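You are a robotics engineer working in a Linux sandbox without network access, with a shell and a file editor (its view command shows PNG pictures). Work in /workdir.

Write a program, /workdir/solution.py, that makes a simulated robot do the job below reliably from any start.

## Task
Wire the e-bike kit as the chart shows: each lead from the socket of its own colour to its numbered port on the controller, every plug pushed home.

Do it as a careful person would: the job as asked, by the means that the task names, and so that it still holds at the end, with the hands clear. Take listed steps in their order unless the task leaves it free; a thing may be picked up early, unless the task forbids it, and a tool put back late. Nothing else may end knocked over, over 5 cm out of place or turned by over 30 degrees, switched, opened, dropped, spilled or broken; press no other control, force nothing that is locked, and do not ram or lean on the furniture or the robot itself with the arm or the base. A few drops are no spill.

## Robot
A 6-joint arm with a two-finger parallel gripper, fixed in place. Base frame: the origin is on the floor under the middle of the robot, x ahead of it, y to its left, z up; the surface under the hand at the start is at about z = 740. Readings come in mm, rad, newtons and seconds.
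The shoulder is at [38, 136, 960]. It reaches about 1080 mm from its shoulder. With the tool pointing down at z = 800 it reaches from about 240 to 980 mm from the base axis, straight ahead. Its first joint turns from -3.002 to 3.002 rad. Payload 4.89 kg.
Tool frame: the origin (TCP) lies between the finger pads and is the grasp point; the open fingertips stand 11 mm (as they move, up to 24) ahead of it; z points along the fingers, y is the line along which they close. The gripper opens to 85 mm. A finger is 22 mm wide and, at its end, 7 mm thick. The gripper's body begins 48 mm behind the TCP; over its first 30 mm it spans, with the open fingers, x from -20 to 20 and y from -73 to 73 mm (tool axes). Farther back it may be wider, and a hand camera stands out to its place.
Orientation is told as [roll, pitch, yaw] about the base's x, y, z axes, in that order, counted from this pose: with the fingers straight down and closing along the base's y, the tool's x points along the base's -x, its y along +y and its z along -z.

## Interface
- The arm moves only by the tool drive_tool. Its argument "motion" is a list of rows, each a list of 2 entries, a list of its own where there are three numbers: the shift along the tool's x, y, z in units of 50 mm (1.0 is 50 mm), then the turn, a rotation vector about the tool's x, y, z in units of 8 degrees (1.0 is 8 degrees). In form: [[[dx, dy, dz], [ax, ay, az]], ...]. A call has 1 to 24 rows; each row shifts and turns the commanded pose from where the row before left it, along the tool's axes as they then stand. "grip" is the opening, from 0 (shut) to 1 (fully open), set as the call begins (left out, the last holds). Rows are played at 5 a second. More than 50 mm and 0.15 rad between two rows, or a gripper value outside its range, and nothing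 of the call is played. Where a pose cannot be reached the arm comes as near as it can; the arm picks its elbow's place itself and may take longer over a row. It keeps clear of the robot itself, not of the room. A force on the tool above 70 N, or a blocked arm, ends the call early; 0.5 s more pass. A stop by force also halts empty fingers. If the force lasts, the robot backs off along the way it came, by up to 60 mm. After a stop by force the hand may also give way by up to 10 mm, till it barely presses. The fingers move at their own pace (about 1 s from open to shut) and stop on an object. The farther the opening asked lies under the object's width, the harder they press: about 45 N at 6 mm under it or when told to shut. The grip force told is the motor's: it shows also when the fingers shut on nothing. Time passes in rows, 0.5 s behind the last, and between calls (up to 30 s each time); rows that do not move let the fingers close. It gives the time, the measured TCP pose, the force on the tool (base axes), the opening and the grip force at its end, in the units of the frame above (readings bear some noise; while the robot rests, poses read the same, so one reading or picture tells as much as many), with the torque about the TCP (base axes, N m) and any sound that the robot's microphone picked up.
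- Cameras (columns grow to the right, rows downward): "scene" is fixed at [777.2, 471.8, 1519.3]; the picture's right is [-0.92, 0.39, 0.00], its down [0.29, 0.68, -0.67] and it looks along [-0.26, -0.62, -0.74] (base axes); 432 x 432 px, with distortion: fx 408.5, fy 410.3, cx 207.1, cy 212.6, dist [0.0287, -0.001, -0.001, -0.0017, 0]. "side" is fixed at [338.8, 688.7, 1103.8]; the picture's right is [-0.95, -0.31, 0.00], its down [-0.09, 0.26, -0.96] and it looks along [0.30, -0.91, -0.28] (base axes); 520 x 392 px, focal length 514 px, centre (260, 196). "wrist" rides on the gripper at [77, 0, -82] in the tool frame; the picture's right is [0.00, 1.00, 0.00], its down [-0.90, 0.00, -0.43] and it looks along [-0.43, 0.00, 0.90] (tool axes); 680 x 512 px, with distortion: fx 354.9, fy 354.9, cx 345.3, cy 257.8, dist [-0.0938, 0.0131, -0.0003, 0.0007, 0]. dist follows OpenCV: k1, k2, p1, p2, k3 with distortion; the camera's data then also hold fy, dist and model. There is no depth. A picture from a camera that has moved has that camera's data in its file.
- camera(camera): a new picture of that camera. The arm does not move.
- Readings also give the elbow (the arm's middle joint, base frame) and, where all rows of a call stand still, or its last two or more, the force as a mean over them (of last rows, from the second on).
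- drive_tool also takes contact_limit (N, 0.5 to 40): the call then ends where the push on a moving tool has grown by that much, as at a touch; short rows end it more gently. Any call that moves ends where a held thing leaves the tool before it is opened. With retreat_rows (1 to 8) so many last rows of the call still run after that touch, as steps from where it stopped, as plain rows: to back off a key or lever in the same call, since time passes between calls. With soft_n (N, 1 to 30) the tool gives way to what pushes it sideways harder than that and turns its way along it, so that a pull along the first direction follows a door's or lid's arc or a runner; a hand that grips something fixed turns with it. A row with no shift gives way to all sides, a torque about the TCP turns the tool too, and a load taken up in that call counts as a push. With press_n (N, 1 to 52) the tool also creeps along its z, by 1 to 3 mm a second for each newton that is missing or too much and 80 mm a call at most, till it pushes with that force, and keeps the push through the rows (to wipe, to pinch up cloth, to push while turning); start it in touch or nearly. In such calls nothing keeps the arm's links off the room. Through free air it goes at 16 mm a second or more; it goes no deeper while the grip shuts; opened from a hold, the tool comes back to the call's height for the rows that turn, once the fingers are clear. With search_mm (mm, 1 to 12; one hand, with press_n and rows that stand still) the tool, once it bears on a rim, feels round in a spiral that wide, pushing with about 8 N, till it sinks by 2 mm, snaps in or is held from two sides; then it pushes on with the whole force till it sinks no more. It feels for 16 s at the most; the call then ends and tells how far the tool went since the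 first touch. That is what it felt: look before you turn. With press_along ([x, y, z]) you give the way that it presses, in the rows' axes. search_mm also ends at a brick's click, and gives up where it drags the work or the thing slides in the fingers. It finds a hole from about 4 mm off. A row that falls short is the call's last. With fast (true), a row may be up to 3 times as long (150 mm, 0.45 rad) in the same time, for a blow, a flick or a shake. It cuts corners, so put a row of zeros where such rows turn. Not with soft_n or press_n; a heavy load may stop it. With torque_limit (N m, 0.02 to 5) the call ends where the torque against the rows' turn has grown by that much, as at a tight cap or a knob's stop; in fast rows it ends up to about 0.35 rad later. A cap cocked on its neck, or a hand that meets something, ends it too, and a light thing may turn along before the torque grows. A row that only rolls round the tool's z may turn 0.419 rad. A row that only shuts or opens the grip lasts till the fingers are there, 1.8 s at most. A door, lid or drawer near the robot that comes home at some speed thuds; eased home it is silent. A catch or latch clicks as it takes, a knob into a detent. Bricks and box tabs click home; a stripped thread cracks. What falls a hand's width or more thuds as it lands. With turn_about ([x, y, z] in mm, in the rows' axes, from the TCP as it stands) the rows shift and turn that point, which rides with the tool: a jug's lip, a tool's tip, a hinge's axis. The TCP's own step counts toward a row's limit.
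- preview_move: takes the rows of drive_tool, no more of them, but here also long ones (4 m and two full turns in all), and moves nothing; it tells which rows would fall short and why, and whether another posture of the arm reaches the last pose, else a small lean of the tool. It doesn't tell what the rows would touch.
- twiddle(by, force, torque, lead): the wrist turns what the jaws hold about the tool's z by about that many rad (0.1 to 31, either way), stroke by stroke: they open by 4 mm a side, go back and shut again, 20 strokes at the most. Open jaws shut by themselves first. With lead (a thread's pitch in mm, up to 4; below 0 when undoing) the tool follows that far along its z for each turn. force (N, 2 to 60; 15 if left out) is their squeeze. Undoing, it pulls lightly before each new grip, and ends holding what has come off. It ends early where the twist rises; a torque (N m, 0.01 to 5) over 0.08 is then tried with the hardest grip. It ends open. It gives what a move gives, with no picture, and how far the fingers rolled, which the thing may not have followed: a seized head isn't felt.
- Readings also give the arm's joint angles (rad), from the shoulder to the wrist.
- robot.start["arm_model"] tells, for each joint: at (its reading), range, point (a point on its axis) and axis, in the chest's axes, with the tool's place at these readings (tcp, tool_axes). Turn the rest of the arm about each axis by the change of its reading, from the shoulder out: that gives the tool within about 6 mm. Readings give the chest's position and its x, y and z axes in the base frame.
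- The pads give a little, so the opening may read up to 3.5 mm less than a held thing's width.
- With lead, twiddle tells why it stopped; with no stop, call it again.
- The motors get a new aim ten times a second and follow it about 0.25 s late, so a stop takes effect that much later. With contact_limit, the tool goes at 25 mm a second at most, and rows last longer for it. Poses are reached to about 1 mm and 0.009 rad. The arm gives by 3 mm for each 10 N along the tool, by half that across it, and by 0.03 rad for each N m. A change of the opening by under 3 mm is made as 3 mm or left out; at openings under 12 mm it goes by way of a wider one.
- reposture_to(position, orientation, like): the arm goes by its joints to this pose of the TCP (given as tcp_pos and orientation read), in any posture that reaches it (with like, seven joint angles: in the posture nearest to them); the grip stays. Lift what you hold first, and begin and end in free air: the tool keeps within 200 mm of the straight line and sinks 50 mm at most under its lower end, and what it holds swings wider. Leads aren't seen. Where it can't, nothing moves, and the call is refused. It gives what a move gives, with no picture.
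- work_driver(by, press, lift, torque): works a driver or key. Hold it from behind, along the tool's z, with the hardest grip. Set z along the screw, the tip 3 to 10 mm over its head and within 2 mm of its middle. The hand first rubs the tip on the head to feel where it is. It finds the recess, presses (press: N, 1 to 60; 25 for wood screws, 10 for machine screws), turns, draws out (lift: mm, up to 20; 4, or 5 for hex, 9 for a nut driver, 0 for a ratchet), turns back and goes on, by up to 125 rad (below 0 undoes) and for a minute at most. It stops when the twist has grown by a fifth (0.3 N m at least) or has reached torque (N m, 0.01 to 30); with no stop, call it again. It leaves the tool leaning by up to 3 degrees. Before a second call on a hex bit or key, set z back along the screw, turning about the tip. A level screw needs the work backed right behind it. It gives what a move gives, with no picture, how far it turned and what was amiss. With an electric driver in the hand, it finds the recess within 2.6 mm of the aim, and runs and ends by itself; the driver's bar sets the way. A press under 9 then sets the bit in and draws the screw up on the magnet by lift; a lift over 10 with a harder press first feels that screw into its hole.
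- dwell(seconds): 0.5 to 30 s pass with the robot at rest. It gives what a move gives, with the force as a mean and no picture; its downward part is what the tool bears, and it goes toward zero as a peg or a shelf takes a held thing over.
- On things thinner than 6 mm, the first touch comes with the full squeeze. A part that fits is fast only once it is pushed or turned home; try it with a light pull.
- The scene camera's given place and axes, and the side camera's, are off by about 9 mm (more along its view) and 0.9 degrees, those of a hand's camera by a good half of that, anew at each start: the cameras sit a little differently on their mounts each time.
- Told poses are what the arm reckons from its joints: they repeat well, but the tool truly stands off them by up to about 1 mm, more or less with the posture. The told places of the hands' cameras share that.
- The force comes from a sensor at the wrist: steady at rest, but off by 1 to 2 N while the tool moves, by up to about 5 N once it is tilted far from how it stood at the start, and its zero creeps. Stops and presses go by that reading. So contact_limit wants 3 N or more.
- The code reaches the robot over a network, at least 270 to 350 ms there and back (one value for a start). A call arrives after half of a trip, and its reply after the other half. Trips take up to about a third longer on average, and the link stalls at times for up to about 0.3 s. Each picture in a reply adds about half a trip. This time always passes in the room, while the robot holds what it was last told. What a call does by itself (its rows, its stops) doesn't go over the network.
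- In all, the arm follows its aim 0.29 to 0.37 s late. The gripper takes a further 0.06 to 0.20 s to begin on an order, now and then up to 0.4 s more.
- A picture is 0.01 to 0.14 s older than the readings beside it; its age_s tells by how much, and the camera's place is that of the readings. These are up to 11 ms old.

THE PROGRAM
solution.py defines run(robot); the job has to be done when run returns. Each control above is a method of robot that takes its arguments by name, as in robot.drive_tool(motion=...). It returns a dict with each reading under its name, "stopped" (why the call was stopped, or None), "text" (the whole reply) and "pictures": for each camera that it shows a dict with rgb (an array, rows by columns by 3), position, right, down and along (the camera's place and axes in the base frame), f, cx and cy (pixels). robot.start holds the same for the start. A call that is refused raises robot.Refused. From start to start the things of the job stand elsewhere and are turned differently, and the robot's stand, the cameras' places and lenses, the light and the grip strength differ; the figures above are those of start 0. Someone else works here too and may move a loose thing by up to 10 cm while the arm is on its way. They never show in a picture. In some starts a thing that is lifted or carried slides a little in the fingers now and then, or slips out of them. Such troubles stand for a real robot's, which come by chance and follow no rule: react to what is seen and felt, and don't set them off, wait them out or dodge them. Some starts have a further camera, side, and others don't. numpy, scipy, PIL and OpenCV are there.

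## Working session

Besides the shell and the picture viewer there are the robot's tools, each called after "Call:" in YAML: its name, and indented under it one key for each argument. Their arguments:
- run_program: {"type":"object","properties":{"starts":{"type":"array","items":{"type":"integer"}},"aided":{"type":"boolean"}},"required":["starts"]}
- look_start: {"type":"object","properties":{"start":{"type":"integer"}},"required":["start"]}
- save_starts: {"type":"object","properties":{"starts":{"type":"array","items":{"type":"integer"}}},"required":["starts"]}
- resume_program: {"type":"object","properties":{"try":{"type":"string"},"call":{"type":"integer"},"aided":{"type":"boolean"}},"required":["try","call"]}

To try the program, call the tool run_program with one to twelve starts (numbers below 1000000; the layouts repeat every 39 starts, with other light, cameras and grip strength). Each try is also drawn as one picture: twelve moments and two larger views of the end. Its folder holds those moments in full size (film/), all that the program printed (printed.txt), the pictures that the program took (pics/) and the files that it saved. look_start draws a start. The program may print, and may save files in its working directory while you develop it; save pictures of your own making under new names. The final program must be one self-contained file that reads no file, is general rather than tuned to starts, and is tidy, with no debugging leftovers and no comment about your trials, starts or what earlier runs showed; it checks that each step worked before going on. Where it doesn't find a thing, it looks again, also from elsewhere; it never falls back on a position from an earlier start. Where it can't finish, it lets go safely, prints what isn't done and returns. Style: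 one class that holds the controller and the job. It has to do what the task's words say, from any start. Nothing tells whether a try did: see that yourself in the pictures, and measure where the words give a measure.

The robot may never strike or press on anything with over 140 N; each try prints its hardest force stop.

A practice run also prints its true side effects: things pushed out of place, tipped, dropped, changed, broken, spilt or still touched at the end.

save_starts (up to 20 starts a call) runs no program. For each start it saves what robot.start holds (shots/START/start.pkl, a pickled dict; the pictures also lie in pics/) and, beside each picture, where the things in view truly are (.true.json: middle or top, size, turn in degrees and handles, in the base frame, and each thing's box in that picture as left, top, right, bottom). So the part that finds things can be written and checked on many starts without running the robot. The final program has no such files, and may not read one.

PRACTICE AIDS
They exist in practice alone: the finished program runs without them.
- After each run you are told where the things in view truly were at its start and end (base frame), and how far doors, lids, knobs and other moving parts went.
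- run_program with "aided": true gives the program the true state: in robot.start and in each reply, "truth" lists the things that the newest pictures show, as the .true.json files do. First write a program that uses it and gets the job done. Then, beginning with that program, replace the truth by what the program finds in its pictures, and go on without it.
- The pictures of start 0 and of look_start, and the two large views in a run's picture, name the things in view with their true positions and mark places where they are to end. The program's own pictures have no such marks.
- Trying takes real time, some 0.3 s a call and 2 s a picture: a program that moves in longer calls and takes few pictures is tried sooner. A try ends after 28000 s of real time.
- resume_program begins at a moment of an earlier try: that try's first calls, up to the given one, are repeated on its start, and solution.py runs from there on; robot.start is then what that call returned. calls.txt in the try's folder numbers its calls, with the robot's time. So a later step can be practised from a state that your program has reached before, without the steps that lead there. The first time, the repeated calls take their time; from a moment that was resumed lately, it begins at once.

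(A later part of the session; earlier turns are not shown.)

```bash
cd /workdir && wc -l src/* && cat src/a_geo.py
```

```text
  204 src/a_geo.py
   39 src/b_chart.py
  199 src/b_see.py
   55 src/c_arm.py
  570 src/d_job.py
 1067 total
import itertools
from types import SimpleNamespace

import cv2
import numpy as np
from scipy import ndimage
from scipy.optimize import least_squares, linear_sum_assignment
from scipy.spatial.transform import Rotation

# The kit, in mm. Its frame lies on the table under the middle port: x towards the sockets, z up.
PORTS = np.array([[0.0, 96.0 - 32.0 * i, 46.0] for i in range(7)])
SOCKETS = np.array([[105.0, 156.0 - 52.0 * i, 34.0] for i in range(7)])
HOLES = np.vstack([PORTS, SOCKETS])
FITTINGS = np.array([
    [(-47, -190, 0), (283, 190, 12)],       # board
    [(-37, -123, 0), (29, 123, 46)],        # controller
    [(91, -170, 0), (119, 170, 34)],        # sockets
    [(155, -178, 0), (195, 75, 30)],        # rear light and sensors
    [(226, -192, 0), (266, 192, 84)],       # handlebar
    [(216, -14, 60), (276, 28, 112)],       # lamp
    [(214, 68, 60), (266, 138, 99)],        # display
    [(192, 150, 52), (230, 178, 80)],       # brake lever's hinge
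    [(188, 165, 55), (203, 239, 71)],       # brake lever
    *[[(281 + 25 * i, -220, 0), (470, 220, 43 * (i + 1))] for i in range(6)]], float)   # leaning chart
UP = np.array([0.0, 0.0, 1.0])
PLUG_RADIUS, PLUG_HALF, CABLE_RADIUS = 5.5, 24.0, 2.2
SEAT = 10.0     # how deep a plug's tip sits when it is home
HANG = 335.0    # the hand's height at which a held lead hangs clear of the table
FALL = 75.0     # how far to the side of its port a lead's loose end comes down
WORK_SPOTS = np.array([(-125, -60), (-125, -130), (-125, 10)])      # on the table in front of the board
PARK_SPOTS = np.array([(-20, 360), (-100, 360), (70, 360)])         # beside it, on either side

# The hand, in mm in the tool's frame.
HAND_DOWN = np.diag([-1.0, 1.0, -1.0])
EYE = np.array([77.0, 0.0, -82.0])
FINGER_END, FINGER_HALF = 23.5, 11.0
HAND_BALLS = np.array([(86, 12, -97, 20), (86, -12, -97, 20), (55, 0, -110, 16), (-35, 15, -97, 22), (-35, -15, -97, 22),
                       (0, 0, -115, 45), (0, 0, -170, 44), (0, 42, -62, 22), (0, -42, -62, 22), (0, 0, -70, 26),
                       (0, 35, -35, 18), (0, -35, -35, 18), (0, 13, -10, 12), (0, -13, -10, 12)], float)
OPEN_GRIPPER = np.array([[(-12, 41, -30), (12, 52, 12)], [(-12, -52, -30), (12, -41, 12)], [(-15, 40, -60), (15, 70, -26)],
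                         [(-15, -70, -60), (15, -40, -26)], [(-20, -75, -70), (20, 75, -50)]], float)


# ---------------------------------------------------------------- geometry

def turn(axis, degrees):
    return Rotation.from_euler(axis, degrees, degrees=True).as_matrix()


def unit(v):
    return v / np.maximum(np.linalg.norm(v, axis=-1, keepdims=True), 1e-9)


def wrap(degrees):
    return (degrees + 180.0) % 360.0 - 180.0


def direction(heading, pitch=0.0):
    """Unit vector of a heading about z and a pitch below the level, in degrees."""
    h, p = np.radians(heading), np.radians(pitch)
    return np.array([np.cos(h) * np.cos(p), np.sin(h) * np.cos(p), -np.sin(p)])


def hand_axes(heading, tilt, roll=0.0):
    """Tool axes with the camera's side towards `heading` and the fingers swung that way by `tilt`."""
    return turn("ZYX", [heading + 180.0, tilt, roll]) @ HAND_DOWN


def hand_angles(axes):
    """The heading, tilt and roll of tool axes."""
    return Rotation.from_matrix(axes @ HAND_DOWN).as_euler("ZYX", degrees=True) + [180, 0, 0]


def pose_with(point, at, heading, tilt, roll=0.0):
    """The pose (x, y, z, heading, tilt, roll) that brings a point of the tool's frame to `at`."""
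    return np.r_[at - hand_axes(heading, tilt, roll) @ point, heading, tilt, roll]


def shifted(pose, by):
    return np.r_[pose[:3] + by, pose[3:]]


def box(x, y, z):
    return np.array([x, y, z], float).T


def corners(bounds):
    return np.array(list(itertools.product(*bounds.T)))


def placed(frame, points):
    """Points of a frame (x, y, z, yaw) in the axes that the frame is given in."""
    return np.asarray(points, float) @ turn("z", frame[3]).T + frame[:3]


def level_grid(low, high, z, step=1.0):
    x, y = np.meshgrid(np.arange(low[0], high[0], step), np.arange(low[1], high[1], step), indexing="ij")
    return np.stack([x, y, np.full_like(x, z)], axis=-1)


# ---------------------------------------------------------------- pictures

def make_view(picture, mount, frame=np.zeros(4)):
    """A picture with its camera, corrected by `mount` (shift, turn) and expressed in `frame`."""
    u, _, vt = np.linalg.svd(np.array([picture["right"], picture["down"], picture["along"]]).T)
    axes, back = u @ vt, turn("z", -frame[3])
    return SimpleNamespace(
        picture=picture, rgb=picture["rgb"],
        eye=back @ (np.array(picture["position"]) + axes @ mount[:3] - frame[:3]),
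        axes=back @ axes @ Rotation.from_rotvec(mount[3:]).as_matrix(),
        focal=np.array([picture["f"], picture.get("fy", picture["f"])]),
        centre=np.array([picture["cx"], picture["cy"]]),
        dist=np.array(picture.get("dist", np.zeros(5)), float))


def project(view, points):
    q = (points - view.eye) @ view.axes
    depth = np.maximum(q[..., 2], 1.0)
    x, y = np.clip(q[..., 0] / depth, -3, 3), np.clip(q[..., 1] / depth, -3, 3)
    k1, k2, p1, p2, k3 = view.dist
    r2 = np.minimum(x * x + y * y, 2.5)
    gain = 1 + r2 * (k1 + r2 * (k2 + r2 * k3))
    u = x * gain + 2 * p1 * x * y + p2 * (r2 + 2 * x * x)
    v = y * gain + 2 * p2 * x * y + p1 * (r2 + 2 * y * y)
    return np.stack([u, v], axis=-1) * view.focal + view.centre


def sample(view, image, points):
    """The image's values where a 2-D array of points shows in the view; zero outside of it."""
    return cv2.remap(np.asarray(image, np.float32), project(view, points).astype(np.float32), None, cv2.INTER_LINEAR)


def peaks(score, floor, size):
    cells = np.argwhere((score == ndimage.maximum_filter(score, size)) & (score > floor))
    return cells[np.argsort(-score[tuple(cells.T)])]


# ---------------------------------------------------------------- the board

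def dark_spots(view, grid, dark, light):
    """How much darker than all around it a ring of radii `dark` is, at each point of a 1 mm grid."""
    level = np.log(sample(view, view.rgb.max(axis=2), grid) + 8.0)
    x, y = np.mgrid[-15:16, -15:16]
    radius, sector = np.hypot(x, y), (np.degrees(np.arctan2(y, x)) % 360) // 60

    def mean(mask):
        return cv2.filter2D(level, -1, (mask / mask.sum()).astype(np.float32))

    around = [mean((radius >= light[0]) & (radius <= light[1]) & (sector == k)) for k in range(6)]
    return np.clip(np.min(around, axis=0) - mean((radius >= dark[0]) & (radius <= dark[1])), 0, 0.6)


def find_board(view, low, high, table_z, yaws):
    """The frame (x, y, z, yaw) at which the pattern of holes fits the picture best, or None."""
    ports = dark_spots(view, level_grid(low, high, table_z + PORTS[0, 2]), (4.5, 8), (10.5, 13))
    sockets = dark_spots(view, level_grid(low, high, table_z + SOCKETS[0, 2]), (0, 2.5), (6, 10))
    seeds = peaks(ports, 0.25, 15)[:150]
    maps = np.array([ndimage.maximum_filter(m, 5) + 0.2 * m for m in (ports, sockets)])
    best, best_score = None, 3.5
    for yaw, port in itertools.product(yaws, PORTS if len(seeds) else []):
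        offsets = (HOLES - port) @ turn("z", yaw).T
        cells = np.clip(np.round(seeds[:, None] + offsets[:, :2]).astype(int), 0, np.array(ports.shape) - 1)
        scores = maps[np.arange(14) // 7, cells[..., 0], cells[..., 1]].sum(axis=1)
        if scores.max() > best_score:
            best_score = scores.max()
            best = np.r_[low + seeds[scores.argmax()] + offsets[3, :2], table_z, yaw]
    return best


def centre_hole(view, hole, is_port):
    """The middle of the round mark near `hole`, on that hole's level, or None if it doesn't show whole."""
    radius = 9.0 if is_port else 3.4
    angles = np.linspace(0, 2 * np.pi, 36, endpoint=False)
    spokes = np.stack([np.cos(angles), np.sin(angles), 0 * angles], axis=1)
    level = np.log(view.rgb.max(axis=2) + 20.0)
    hole = np.array(hole, float)
    for reach in (3.3, 2.5, 1.8):
        radii = np.arange(radius - reach, radius + reach, 0.05)
        profile = sample(view, level, hole + spokes[:, None] * radii[:, None])
        slope = ndimage.gaussian_filter1d(profile, 10, axis=1, order=1, mode="nearest")
        edge = radii[slope.argmax(axis=1)]
        design, weight = np.c_[spokes[:, :2], np.ones(36)], np.ones(36)
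        for _ in range(6):
            circle = np.linalg.lstsq(design * weight[:, None], edge * weight, rcond=None)[0]
            miss = np.abs(design @ circle - edge)
            weight = 1 / np.hypot(1, miss / 0.3)
        hole[:2] += circle[:2]
    whole = (miss < 0.4).mean() > 0.75 and abs(circle[2] - radius) < 0.8 and np.hypot(*circle[:2]) < 0.4
    return hole if whole and np.median(slope.max(axis=1)) > 0.004 else None


def shows_empty(view, hole):
    return dark_spots(view, level_grid(hole - 8, hole + 9, hole[2]), (0, 2), (4, 5))[7:10, 7:10].max() > 0.36


def calibrate(sightings, frame):
    """The hand camera's mounting error and the board's frame from (picture, hole numbers, pixels) sightings."""
    def misses(x):
        pixels = [(project(make_view(picture, x[:6], x[6:]), HOLES[ids]) - seen).ravel()
                  for picture, ids, seen in sightings]
        return np.concatenate(pixels + [x[:3] / 12.0, x[3:6] / 0.02])

    fit = least_squares(misses, np.r_[np.zeros(6), frame], loss="soft_l1", f_scale=0.6, x_scale="jac")
    return fit.x[:6], fit.x[6:], np.sqrt(np.mean(fit.fun ** 2))
```

```bash
cd /workdir && cat src/c_arm.py
```

```text
# ---------------------------------------------------------------- the arm

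def arm_build(start):
    """The arm's lengths and joint ranges, from the model that the robot tells."""
    model = start["arm_model"]
    chest = np.array(start["chest axes"]).T
    point, across = np.array(model["point"]), np.array(model["axis"][1])

    def length(a, b):
        return np.linalg.norm(np.cross(point[b] - point[a], across))

    return SimpleNamespace(
        root=start["chest position"] + chest @ point[0], upper=length(1, 3), fore=length(3, 4),
        wrist=(point[5] - point[6]) @ model["axis"][5], hand=(model["tcp"] - point[5]) @ model["axis"][6],
        aside=(point[5] - point[0]) @ across, crank=(point[5] - point[4]) @ across,
        roll=np.degrees(model["range"][6][1]))


def arm_posture(arm, tcp, axes):
    """Where the wrist's joints stand for a tool pose, the reach to spare (mm) and the last joint's angle."""
    centre = tcp - arm.hand * axes[:, 2]
    x, y, _ = centre - arm.root
    swing = np.degrees(np.arctan2(y, x) - np.arcsin(arm.aside / max(np.hypot(x, y), arm.aside)))
    left = direction(swing + 90)
    link = unit(np.cross(axes[:, 2], left))
    second = centre - arm.wrist * link
    first = second - arm.crank * left
    return SimpleNamespace(
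        joints=np.array([first, second, centre]), swing=swing, out=(first - arm.root) @ direction(swing),
        spare=arm.upper + arm.fore - np.linalg.norm(first - arm.root),
        roll=np.degrees(np.arctan2(link @ axes[:, 1], -link @ axes[:, 0])))


def clearance(balls, boxes):
    """The least gap between balls (x, y, z, radius) and boxes (low, high)."""
    outside = np.maximum(boxes[:, 0] - balls[:, None, :3], balls[:, None, :3] - boxes[:, 1])
    return (np.linalg.norm(np.maximum(outside, 0), axis=-1) - balls[:, 3:]).min()


def poses_between(start, end, step, turn_step):
    change = end - start
    count = max(1.0, np.linalg.norm(change[:3]) / step, np.linalg.norm(change[3:]) / turn_step)
    return list(np.linspace(start, end, int(np.ceil(count)) + 1)[1:])


def motion_rows(poses):
    """The rows that lead from each pose to the next."""
    rows = []
    for here, there in zip(poses, poses[1:]):
        axes = hand_axes(*here[3:])
        swing = Rotation.from_matrix(axes.T @ hand_axes(*there[3:])).as_rotvec(degrees=True)
        rows.append([((there - here)[:3] @ axes / 50).tolist(), (swing / 8).tolist()])
    return rows
```

```bash
cd /workdir && head -c 29000 src/d_job.py
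```

```text
class Setback(Exception):
    """A step did not work out; the job goes on from a fresh look."""


class Wiring:
    """Drives the robot through the job. All poses and points are in the kit's frame once that is found."""

    def __init__(self, robot):
        self.robot = robot
        self.arm = arm_build(robot.start)
        self.frame, self.mount = np.zeros(4), np.zeros(6)
        self.obstacles = np.array([box((-2e3, 2e3), (-2e3, 2e3), (0, 740))])
        self.reading = robot.start
        self.aim = self.pose()
        self.palette = None
        self.chart = None       # for each lead, counted like the sockets, its port
        self.seen = {}          # for each lead, its loose plugs as they were last seen
        self.curl = [1] * 7     # for each lead, 1 if it bends to the left of the plug taken first, else -1
        self.parked = set()     # the leads that were put aside because they lay on another
        self.spoilt = []        # the poses of grasps that did not work
        self.filled = set()     # the holes with a plug pushed home
        self.held = None        # what the fingers hold, and how

    # ------------------------------------------------------------ moving

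    def pose(self):
        """The measured pose."""
        back = turn("z", -self.frame[3])
        return self.unwound(np.r_[back @ (self.reading["tcp_pos"] - self.frame[:3]), hand_angles(back @ self.told_axes())])

    def told_axes(self):
        return Rotation.from_euler("xyz", self.reading["orientation"]).as_matrix() @ HAND_DOWN

    def posture(self, pose):
        return arm_posture(self.arm, placed(self.frame, pose[:3]), hand_axes(pose[3] + self.frame[3], *pose[4:]))

    def unwound(self, pose):
        """The pose with its heading counted the way that the last joint turns to it."""
        posture = self.posture(pose)
        near = 180 + posture.swing - posture.roll - self.frame[3]
        return np.r_[pose[:3], near + wrap(pose[3] - near), pose[4:]]

    def gap(self, pose, opening=None):
        """How far the hand and wrist keep from all that is fixed; with an opening, the fingertips as well."""
        joints = (self.posture(pose).joints - self.frame[:3]) @ turn("z", self.frame[3])
        tips = [] if opening is None else [(0, share * (opening + 7), 10, 14) for share in np.linspace(-0.5, 0.5, 5)]
        hand = np.array([*HAND_BALLS, *tips])
        balls = np.vstack([np.c_[pose[:3] + hand[:, :3] @ hand_axes(*pose[3:]).T, hand[:, 3]], np.c_[joints, np.full(3, 66)]])
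        plugs = [[HOLES[hole] - [5, 5, 0], HOLES[hole] + [5, 5, 40]] for hole in self.filled]
        return clearance(balls, np.array([*self.obstacles, *plugs]))

    def feasible(self, pose, margin=4.0):
        posture = self.posture(pose)
        return (posture.spare > 6 and posture.out > 150 and abs(posture.roll) < self.arm.roll - 5
                and self.gap(pose) > margin)

    def drawn_in(self, pose):
        """The pose, moved level towards the arm's root as far as its reach needs."""
        for _ in range(40):
            posture = self.posture(pose)
            if posture.spare > 12:
                break
            pose = shifted(pose, -8 * direction(posture.swing - self.frame[3]))
        return pose

    def path(self, poses, step=45.0, turn_step=7.5):
        path = [self.aim]
        for pose in poses:
            path += poses_between(path[-1], self.unwound(pose), step, turn_step)
        return path

    def playable(self, poses):
        rows = motion_rows(self.path(poses, 200, 40))
        return not self.robot.preview_move(motion=rows[:24]).get("would fall short")

    def move(self, *poses, step=45.0, still=0, **options):
        """Goes through the poses. Returns whether a touch, if one is asked for, ended the move."""
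        path = self.path(poses, step)
        path += path[-1:] * still
        for first in range(0, len(path) - 1, 24):
            part = path[first:first + 25]
            self.reading = self.robot.drive_tool(motion=motion_rows(part), **options)
            off = self.pose() - part[-1]
            if self.reading["stopped"] or np.linalg.norm(off[:3]) > 20 or np.linalg.norm(off[3:]) > 5:
                self.aim = self.pose()
                if self.reading["stopped"] and options.keys() & {"contact_limit", "search_mm"}:
                    return True
                raise Setback(self.reading["stopped"] or "the arm fell short of its aim")
            self.aim = part[-1]
        return False

    def route(self, goal, lowest, opening):
        """Poses that lead to the goal clear of everything, crossing at `lowest` or higher; None without any."""
        margin = min(2, self.gap(self.aim, opening) - 1)
        for height in (lowest, lowest + 70, lowest + 140):
            ends = [shifted(pose, max(height - pose[2], 0) * UP) for pose in (self.aim, self.unwound(goal))]
            poses = [self.drawn_in(pose) for pose in [ends[0]] + poses_between(*ends, 180, 60)] + [goal]
            if all(self.gap(pose, opening) > margin for pose in self.path(poses, 25)[3:]) and self.playable(poses):
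                return poses
        return None

    def travel(self, goals, lowest, opening, **options):
        """Goes to the first of the goals that can be reached, and returns it; None if there is none."""
        for goal in itertools.islice((goal for goal in goals if self.feasible(goal) and self.gap(goal, opening) > 4), 12):
            poses = self.route(goal, lowest, opening)
            if poses:
                self.move(*poses, **options)
                return goal
        return None

    # ------------------------------------------------------------ looking

    def picture(self):
        """A picture of the hand camera, with the camera's place reckoned from the tool's."""
        position = self.reading["tcp_pos"] + self.told_axes() @ EYE
        return dict(self.robot.camera(camera="wrist")["pictures"]["wrist"], position=position)

    def view(self):
        view = make_view(self.picture(), self.mount, self.frame)
        view.pose = self.pose()
        return view

    @staticmethod
    def look_poses(target, distance, heading, tilt):
        """Poses that show the target a little above the picture's middle, the nearest to the wish first."""
        changes = sorted(itertools.product(range(-180, 180, 20), range(-40, 31, 10)), key=lambda c: abs(c[0]) + 3 * abs(c[1]))
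        point = EYE + distance * turn("y", -17.5) @ UP
        return [pose_with(point, target, heading + swing, tilt + lean) for swing, lean in changes]

    def looks(self, wishes, lowest=230.0):
        """A view for each (target, distance, heading, tilt) that the arm can get to."""
        for wish in wishes:
            if self.travel(self.look_poses(*wish), lowest, 85, grip=1, still=2) is not None:
                yield self.view()

    def find_kit(self):
        """Finds the board, and from its holes the error in the hand camera's mounting."""
        spots = [(680, -140), (680, 200), (600, -400), (450, 0), (850, 0)]
        for view in self.looks(([*spot, 760], 480, 180, 10) for spot in spots):
            frame = find_board(view, view.eye[:2] - [270, 460], view.eye[:2] + [390, 460], 740, np.arange(-40, 41))
            if frame is not None:
                break
        else:
            raise Setback("the board is not in sight")
        self.adopt(frame)
        sightings = []
        angles = [(300, 180, 20), (190, 180, 0), (260, 90, 20), (230, 40, 10), (260, 270, 20)]
        for picture in (view.picture for view in self.looks((([45, 0, 40], *angle) for angle in angles), lowest=0)):
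            view = make_view(picture, self.mount)
            near = find_board(view, frame[:2] - [140, 240], frame[:2] + [240, 240], frame[2], frame[3] + np.arange(-2, 2.1, 0.5))
            if near is not None:
                found = {i: centre_hole(view, hole, i < 7) for i, hole in enumerate(placed(near, HOLES))}
                found = {i: hole for i, hole in found.items() if hole is not None}
                if len(found) > 4:
                    sightings.append((picture, list(found), project(view, np.array(list(found.values())))))
            if len(sightings) > 1:
                self.mount, frame, miss = calibrate(sightings, frame)
        if len(sightings) < 3 or miss > 1:
            raise Setback("the board's holes cannot be measured")
        self.adopt(frame)
        views = [make_view(picture, self.mount, frame) for picture, _, _ in sightings]
        self.palette = read_palette(views)
        return views

    def adopt(self, frame):
        self.frame = frame
        self.aim = self.pose()
        self.obstacles = np.array([*FITTINGS, box((-2e3, 2e3), (-2e3, 2e3), (-50, 0)),
                                   box((-2e3, 2e3), (-2e3, -535), (0, 2e3)), box((470, 2e3), (-2e3, 2e3), (0, 2e3))])

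    def lead_map(self, view, lead):
        """The lead's colour map without the open fingers and the fixed things of that colour."""
        likeness = colour_map(view, self.palette, lead)
        socket = np.array([SOCKETS[lead] - [15, 15, 23], SOCKETS[lead] + [15, 15, 1]])
        for bounds in FITTINGS if lead == self.palette.pale else [socket, FITTINGS[3], *FITTINGS[-6:]]:
            blank_out(view, likeness, corners(bounds))
        for bounds in OPEN_GRIPPER:
            blank_out(view, likeness, view.pose[:3] + corners(bounds) @ hand_axes(*view.pose[3:]).T)
        return likeness

    def learn_chart(self, views):
        labels = port_labels(views)
        if labels is None:
            raise Setback("the ports' numbers cannot be read")
        angles = [(-90, 300, -25), (-150, 260, -15), (-30, 350, -20)]
        for view in self.looks(([360, y, 170], distance, 180, tilt) for y, distance, tilt in angles):
            self.chart = read_chart(view, labels, self.palette)
            if self.chart is not None:
                return
        raise Setback("the chart cannot be read")

    def holes(self, lead):
        return [self.chart[lead], 7 + lead]

    def anchor(self, lead):
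        """The hole that already holds one end of the lead, or None."""
        return next((hole for hole in self.holes(lead) if hole in self.filled), None)

    def suitable(self, lead, plug):
        """Whether the plug can go in next. A first one must lie flat and leave the other end over the controller's edge."""
        return self.anchor(lead) is not None or (plug.flat and abs(PORTS[self.chart[lead], 1] - FALL * plug.curl) < 115)

    def inspect(self, lead, near, heading, lowest):
        """What two pictures, taken side by side across `heading`, show of the lead; None if no loose plug of it."""
        def aside(pose, by):
            return shifted(pose, by * direction(pose[3] + 90))

        firsts = (aside(pose, 65) for pose in self.look_poses(near, 215, heading, 15)
                  if all(self.feasible(aside(pose, by)) and self.gap(aside(pose, by), 85) > 8 for by in (0, -65)))
        first = self.travel(firsts, lowest, 85, grip=1, still=2)
        if first is None:
            return None
        views = [self.view()]
        self.move(aside(first, -130), still=2)
        views.append(self.view())
        maps = np.array([[self.lead_map(view, any_lead) for any_lead in range(7)] for view in views])
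        whole = self.anchor(lead) is None
        seated = [SimpleNamespace(centre=HOLES[hole] + (PLUG_HALF - SEAT) * UP, axis=-UP) for hole in self.filled]
        plugs = [plug for plug in find_plugs(views, maps[:, lead], near - 140, near + [140, 140, 100], 15 if whole else 5)
                 if plug.score > 0.68 and not any(all(overlap(view, plug, other) for view in views) for other in seated)]
        plugs = plugs[:1 + whole]
        if not plugs:
            return None
        clutter = maps.max(axis=1)
        for plug in plugs:
            plug.lanes = {back: finger_lanes(plug, views, clutter * plug.flat, back) for back in (3, -9, 12)}
            plug.curl = curl_side(plug, [other for other in plugs if other is not plug], views, maps[:, lead])
        grid = level_grid(plugs[0].centre - 190, plugs[0].centre + 190, CABLE_RADIUS)
        plans = np.max([[sample(view, image, grid) for image in images] for view, images in zip(views, maps)], axis=0)
        cable = cable_stretches(plans[lead], grid) if whole else []
        for stretch in cable:
            stretch.lanes = {0: finger_lanes(stretch, views, clutter, 0)}
        covers = [other for other, area in enumerate(crossings(plans, lead))
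                  if area > 20 and whole and self.anchor(other) is None]
        return SimpleNamespace(plugs=plugs, cable=cable, covers=covers, heading=first[3])

    def guesses(self, lead):
        """Places and headings at which to inspect for the lead: the last known first, then from looking around."""
        if lead in self.seen:
            yield self.seen.pop(lead)
        if self.anchor(lead) is not None:
            for heading in (150, 210, 30, 330, 90, 270):
                yield HOLES[self.anchor(lead)] * [1, 1, 0.5] + 120 * direction(heading), heading
        spots = [(60, 320), (60, -340), (-160, 0), (-130, -340), (200, -340), (80, 0), (230, 330), (-130, 330)]
        for view in self.looks(([*spot, 0], 430, 180, 10) for spot in spots):
            for other in range(7):
                if other == lead or self.anchor(other) is None:
                    plugs = find_plugs([view], [self.lead_map(view, other)], np.array([-330, -600]), np.array([450, 650]))
                    if plugs and plugs[0].score > 0.66:
                        self.seen[other] = (plugs[0].centre, plugs[0].heading)
            if lead in self.seen:
                yield self.seen.pop(lead)

    def locate(self, lead):
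        """A sight of the lead: its loose plugs, the one to take first in front, its cable and the leads that lie on it."""
        for near, heading in self.guesses(lead):
            sight = self.inspect(lead, near, heading, 230)
            if sight:
                best = sight.plugs[0]
                sideways = abs(wrap(2 * (best.heading - sight.heading))) > 60
                if np.linalg.norm(best.centre - near) > 70 or (sideways and not best.flat):
                    sight = self.inspect(lead, best.centre, best.heading, 200) or sight
                self.seen[lead] = (np.mean([plug.centre for plug in sight.plugs], axis=0), sight.plugs[0].heading)
                sight.plugs.sort(key=lambda plug: (not self.suitable(lead, plug), -plug.curl))
                return sight
        raise Setback("the lead is not in sight")

    # ------------------------------------------------------------ taking and laying down

    def push_headings(self, hole, held, liked):
        """The headings at which the hand has room to push a plug so held into the hole, the best first."""
        for margin, heading in itertools.product((6, 2), sorted(range(0, 360, 5), key=lambda h: abs(h - liked))):
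            if self.feasible(pose_with(held.tip, HOLES[hole] - SEAT * UP, heading, -held.angle), margin):
                yield heading

    @staticmethod
    def liked_heading(hole, curl):
        """The hand leans over the table at a port, and over the empty sockets at a socket."""
        return 180 - 10 * curl if hole < 7 else 260

    @staticmethod
    def hold_of(centre, axis, pose):
        """A plug's tip, and its axis's angle from z towards x, in the frame of a tool that closes on it at this pose."""
        axes = hand_axes(*pose[3:]) * [1, 0, 1]
        axis = unit(axis @ axes)
        return SimpleNamespace(tip=(centre - pose[:3]) @ axes + PLUG_HALF * axis, angle=np.degrees(np.arctan2(axis[0], axis[2])))

    def slanted_grasps(self, plugs, hole):
        """Poses and openings that take one of the plugs from behind, so that the hand can push it into the hole."""
        choices = itertools.product((35, 43, 50), (0, -12, 12, -24, 24), (0, -25, 25, -50, 50, -90, 90), range(len(plugs)))
        for slant, skew, spin, rank in sorted(choices, key=lambda choice: np.abs(choice) @ [1, 0.9, 0.6, 12]):
            plug = plugs[rank]
            if plug.lanes[3].max() > 1 or abs(spin) > 1.3 * max(plug.pitch, 0):
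                continue
            swing = Rotation.from_rotvec(spin * plug.axis, degrees=True).as_matrix()
            up = swing @ direction(plug.heading, plug.pitch - 90)
            spot = plug.centre - 3 * plug.axis
            depth = min(9.0, spot[2] / max(up[2], 0.1))
            angles = hand_angles(swing @ hand_axes(plug.heading + skew, 90 - slant - plug.pitch))
            pose = pose_with([-FINGER_HALF, 0, FINGER_END], spot - depth * up, *angles)
            liked = self.liked_heading(hole, plug.curl)
            if self.feasible(pose):
                heading = next(self.push_headings(hole, self.hold_of(plug.centre, plug.axis, pose), liked), np.inf)
                if abs(heading - liked) < (360 if slant == 35 else 25):
                    yield plug, pose, 19 + abs(skew) / 3

    @staticmethod
    def upright_grasps(sight):
        """Poses and openings that take a plug or else the cable from above, just to move the lead, the surest first."""
        parts = [(rank, plug, plug) for rank, plug in enumerate(sight.plugs)]
        for stretch in sight.cable:
            plug = min(sight.plugs, key=lambda plug: np.linalg.norm(np.cross(stretch.centre - plug.centre, plug.axis)))
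            parts.append((7 + np.linalg.norm(stretch.centre - plug.centre) / 15, plug, stretch))
        grasps = []
        for (cost, plug, part), flip, skew, tilt, roll in itertools.product(
                parts, (0, 180), (0, -15, 15, -30, 30), (0, -14, 14, -28, 28, -42, 42), (0, -8, 8)):
            if roll and part is not plug:
                continue
            back = min(part.lanes, key=lambda key: part.lanes[key].sum())
            left, right = part.radius + 4 + part.lanes[back] + abs(skew) / 4
            heading = part.heading + flip + skew
            point = np.array([-FINGER_HALF * tilt / 42, 0, FINGER_END])
            ends = corners(box((-FINGER_HALF, FINGER_HALF), np.array([-1, 1]) * (left + right + 14) / 2, [FINGER_END] * 2))
            spot = part.centre - back * part.axis + (left - right) / 2 * direction(part.heading + 90)
            spot[2] = max(spot[2] - 7, ((point - ends) @ hand_axes(heading, tilt, roll)[2]).max())
            cost += flip / 90 + abs(skew) / 2 + abs(tilt) / 8 + abs(roll) + 15 * np.sqrt(part.lanes[back].sum())
            grasps.append((cost, plug, pose_with(point, spot, heading, tilt, roll), left + right))
        return [grasp[1:] for grasp in sorted(grasps, key=lambda grasp: grasp[0])]

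    def approach(self, pose, opening):
        """The poses that lead down to a grasp, or None."""
        above = self.drawn_in(shifted(pose, 50 * UP))
        poses = self.route(above, 0, opening) if self.feasible(above) else None
        return poses + [shifted(pose, 16 * UP)] if poses and self.playable(poses + [pose]) else None

    def take(self, lead, grasps, firmly):
        """Lifts the lead by the first of the grasps that the hand can get to. Returns whether there was one."""
        fresh = (grasp for grasp in grasps if self.feasible(grasp[1])
                 and not any(np.abs(wrap(grasp[1] - spoilt)).max() < 4 for spoilt in self.spoilt))
        for plug, grasp, opening in itertools.islice(fresh, 12):
            approach = self.approach(grasp, opening)
            if approach:
                break
        else:
            return False
        self.spoilt.append(grasp)
        self.move(self.aim, grip=opening / 85)
        self.move(*approach, step=35, still=2)
        self.aim = self.pose()
        touched = self.move(shifted(grasp, -3 * UP * plug.flat), step=1.5, contact_limit=3.5)
        high = self.pose()[2] - grasp[2]
        if touched and high > (2 if firmly and plug.flat else 5.5):
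            raise Setback("the fingers met something beside the plug")
        self.move(self.aim, grip=0, still=2)
        if self.reading["opening"] < (9 if firmly else 2):
            raise Setback("the fingers missed the plug")
        self.held = self.hold_of(plug.centre + (plug.flat and high < 1.5) * high * UP, plug.axis, self.pose())
        vars(self.held).update(lead=lead, plug=plug, grasp=self.pose(), width=self.reading["opening"])
        if self.anchor(lead) is None:
            self.curl[lead] = plug.curl
        self.move(self.drawn_in(shifted(self.aim, 50 * UP)), step=15)
        self.spoilt.pop()
        return True

    def holding(self):
        return self.held is not None and self.reading["opening"] > 0.6 * self.held.width

    def holding_pose(self, tip, heading, pitch):
        """The pose that brings the held plug's tip to a place, with the plug at that heading and pitch."""
        side = np.sign(self.held.angle)
        return pose_with(self.held.tip, tip, heading + 90 - 90 * side, side * (90 - pitch) - self.held.angle)

    def hoist(self, x, y, heading):
        """Lifts the whole lead off the table and carries it round the board to a place in front of it."""
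        start = self.aim
        top = self.drawn_in(np.r_[start[:2], HANG, start[3], 10, 0])
        poses = [top, self.drawn_in(self.unwound(np.r_[x, y, HANG, heading, 10, 0]))]
        if start[0] > -100 and abs(start[1]) > 170 and abs(y - start[1]) > 150:
            poses.insert(1, np.r_[-130, np.sign(start[1]) * max(abs(top[1]), 270), HANG, (top[3] + poses[1][3]) / 2, 10, 0])
        if not self.playable(poses):
            raise Setback("no way leads round the board")
        self.move(*poses, step=30, still=3)

    def landing(self, lead):
        """Where the loose plug of a lead with one end plugged in comes to rest."""
        x, y, _ = HOLES[self.anchor(lead)]
        return np.array([x / 4 - 135, y - FALL * self.curl[lead], 12])

    def spread_out(self, spots):
        """Lowers the held lead onto the freest of the spots. Returns the plug's place and heading, and the pose for it."""
        lead, plug, grasp = self.held.lead, self.held.plug, self.held.grasp
        others = [(place - 70 * direction(heading))[:2] for other, (place, heading) in self.seen.items()
                  if other != lead and self.anchor(other) is None]
        spot = max(spots, key=lambda spot: min([170] + [np.linalg.norm(place - spot) for place in others]))
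        for swing, lean in itertools.product((120, 105, 90, 60), (1, 0.5, 0)):
            heading = 180 - swing * plug.curl
            centre = np.r_[spot, PLUG_RADIUS] + 65 * direction(heading)
            pose = np.r_[placed(np.r_[centre, heading - plug.heading], grasp[:3] - plug.centre),
                         grasp[3] + heading - plug.heading, lean * grasp[4:]]
            pose[2] = max(pose[2], FINGER_END)
            if self.feasible(pose) and self.feasible(np.r_[pose[:2], 150, pose[3], 10, 0]):
                break
        # The other plug touches down to one side and is left there, so that the two come to lie apart.
        x, y, _ = centre - 16 * direction(heading) + 30 * direction(heading + 90 * plug.curl)
        self.hoist(x, y, pose[3])
        self.move(shifted(self.aim, -(50 + np.linalg.norm((pose[:3] - centre)[:2])) * UP), shifted(pose, 25 * UP), step=25)
        return centre, heading, pose

    def lay_down(self, spots):
        """Puts what the hand holds on the table, where it can be taken afresh."""
        lead = self.held.lead
        if self.anchor(lead) is None:
            centre, heading, pose = self.spread_out(spots)
        else:
            centre, heading = self.landing(lead), 180
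            pose = self.holding_pose(centre + PLUG_HALF * direction(heading, 23), heading, 23)
            if self.travel([shifted(pose, 25 * UP)], 240 if self.aim[0] > -60 else 0, 12, step=25) is None:
                raise Setback("no way leads back to the table")
        self.move(pose, step=3, contact_limit=4)
        self.seen[lead] = (centre, heading)
        self.let_go()

    def let_go(self):
        """Opens the fingers a little and draws them back, stopping if they catch on something."""
        self.held = None
        self.move(self.aim, grip=min(self.reading["opening"] + 9, 85) / 85, still=1)
        self.move(self.drawn_in(shifted(self.aim, -70 * hand_axes(*self.aim[3:])[:, 2])), step=5, contact_limit=5)

    # ------------------------------------------------------------ plugging in

    def carry(self, lead, hole):
        """Brings the held plug to just above the hole, with the hand leaning to where there is room."""
        curl, anchor = self.curl[lead], self.anchor(lead)
        if anchor is None:
            # Set upright at this heading, the plug makes its lead fall away from the board.
            x, y, across = -160, HOLES[hole, 1] - 10 * curl, 180 - 90 * curl
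            self.hoist(x, y, across)
        for heading in itertools.islice(self.push_headings(hole, self.held, self.liked_heading(hole, curl)), 12):
            goal = self.holding_pose(HOLES[hole] + 8 * UP, heading, 90)
            if anchor is None:
                upright = self.holding_pose(HOLES[hole] + [-85, 0, 30], across, 90)
                poses = [np.r_[x, y, 275, across, 20, 0], np.r_[(upright[:2] + [x, y]) / 2, 175, across, 5, 0],
                         upright, shifted(goal, [-45, 0, 8])]
            else:
                poses = [np.r_[(self.aim[0] + HOLES[anchor, 0]) / 2, HOLES[anchor, 1], 240, self.aim[3], 40, 0],
                         np.r_[40, (HOLES[anchor, 1] + goal[1]) / 2, 260, heading, 25, 0],
                         shifted(goal, 110 * UP + 30 * direction(heading)), shifted(goal, 35 * UP)]
            poses = [self.drawn_in(pose) for pose in poses] + [shifted(goal, 8 * UP), goal]
            if self.playable(poses):
                self.move(*poses, step=20, still=2)
                return heading
        raise Setback("no way leads to the hole")

    def press(self, rim, force):
        """Sinks the held plug under its pose on the hole's rim till it bears that force; returns how deep it got."""
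        self.move(shifted(rim, -30 * UP), step=1.6, contact_limit=force)
        return rim[2] - self.pose()[2]

    def feel(self, rim):
        """Lets the plug that stands on the rim feel round for the hole. Returns its pose on the rim above that."""
        for width in (2.5, 7):
            touch = self.aim[2]
            self.move(self.aim, still=4, press_n=9, search_mm=width, press_along=(-UP @ hand_axes(*rim[3:])).tolist())
            self.aim = self.pose()
            if touch - self.aim[2] > 3.2 or "sank" in self.reading["text"] or self.snapped():
                break
        else:
            raise Setback("the plug did not find the hole")
        along = direction(rim[3])
        off = (self.aim - rim)[:3] @ along
        if abs(off) > 2.5 and not self.snapped():
            # A plug that is off this way has mostly swung between the pads; with its tip in the hole, this rights it.
            self.move(shifted(self.aim, 1.5 * UP), shifted(self.aim, 1.5 * UP - 0.6 * off * along), step=1)
        return np.r_[self.aim[:2], rim[2:]]

    def snapped(self):
        return "snap" in self.reading["text"]

    def plug_in(self, hole, heading):
        """Sets the held plug into the hole and pushes till it is heard to snap home."""
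        if not self.holding():
            raise Setback("the plug left the fingers")
        rim = self.holding_pose(HOLES[hole], heading, 90)
        self.aim = self.pose()
        self.move(shifted(rim, 4 * UP), step=5, still=2)
        self.aim = self.pose()
        if self.press(rim, 16) < 2.8 and not self.snapped():
            rim = self.feel(rim)
        for force in (20, 26):
            if not self.snapped():
                self.press(rim, force)
        if not self.snapped():
            raise Setback("the plug did not go home")
        self.filled.add(hole)

    def check(self):
        """Looks the board over, and strikes off the holes that show empty."""
        for view in self.looks((([50, y, 40], 330, 180, 10) for y in (-90, 0, 90)), lowest=260):
            self.filled -= {hole for hole in self.filled if shows_empty(view, HOLES[hole])}

    # ------------------------------------------------------------ the job

    def move_lead(self, lead, sight, spots):
        if not self.take(lead, self.upright_grasps(sight), firmly=False):
            raise Setback("the lead is out of reach")
        self.lay_down(spots)

    def advance(self, lead):
        """Plugs in one end of the lead, or makes it ready for that: uncovers it, or lays it where it can be taken."""
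        hole = next(hole for hole in self.holes(lead) if hole not in self.filled)
        sight = self.locate(lead)
        cover = next((other for other in sight.covers if other not in self.parked), None)
        suitable = [plug for plug in sight.plugs if self.suitable(lead, plug)]
        if cover is not None:
            self.parked.add(cover)
            self.seen.setdefault(cover, self.seen[lead])
            self.move_lead(cover, self.l
```

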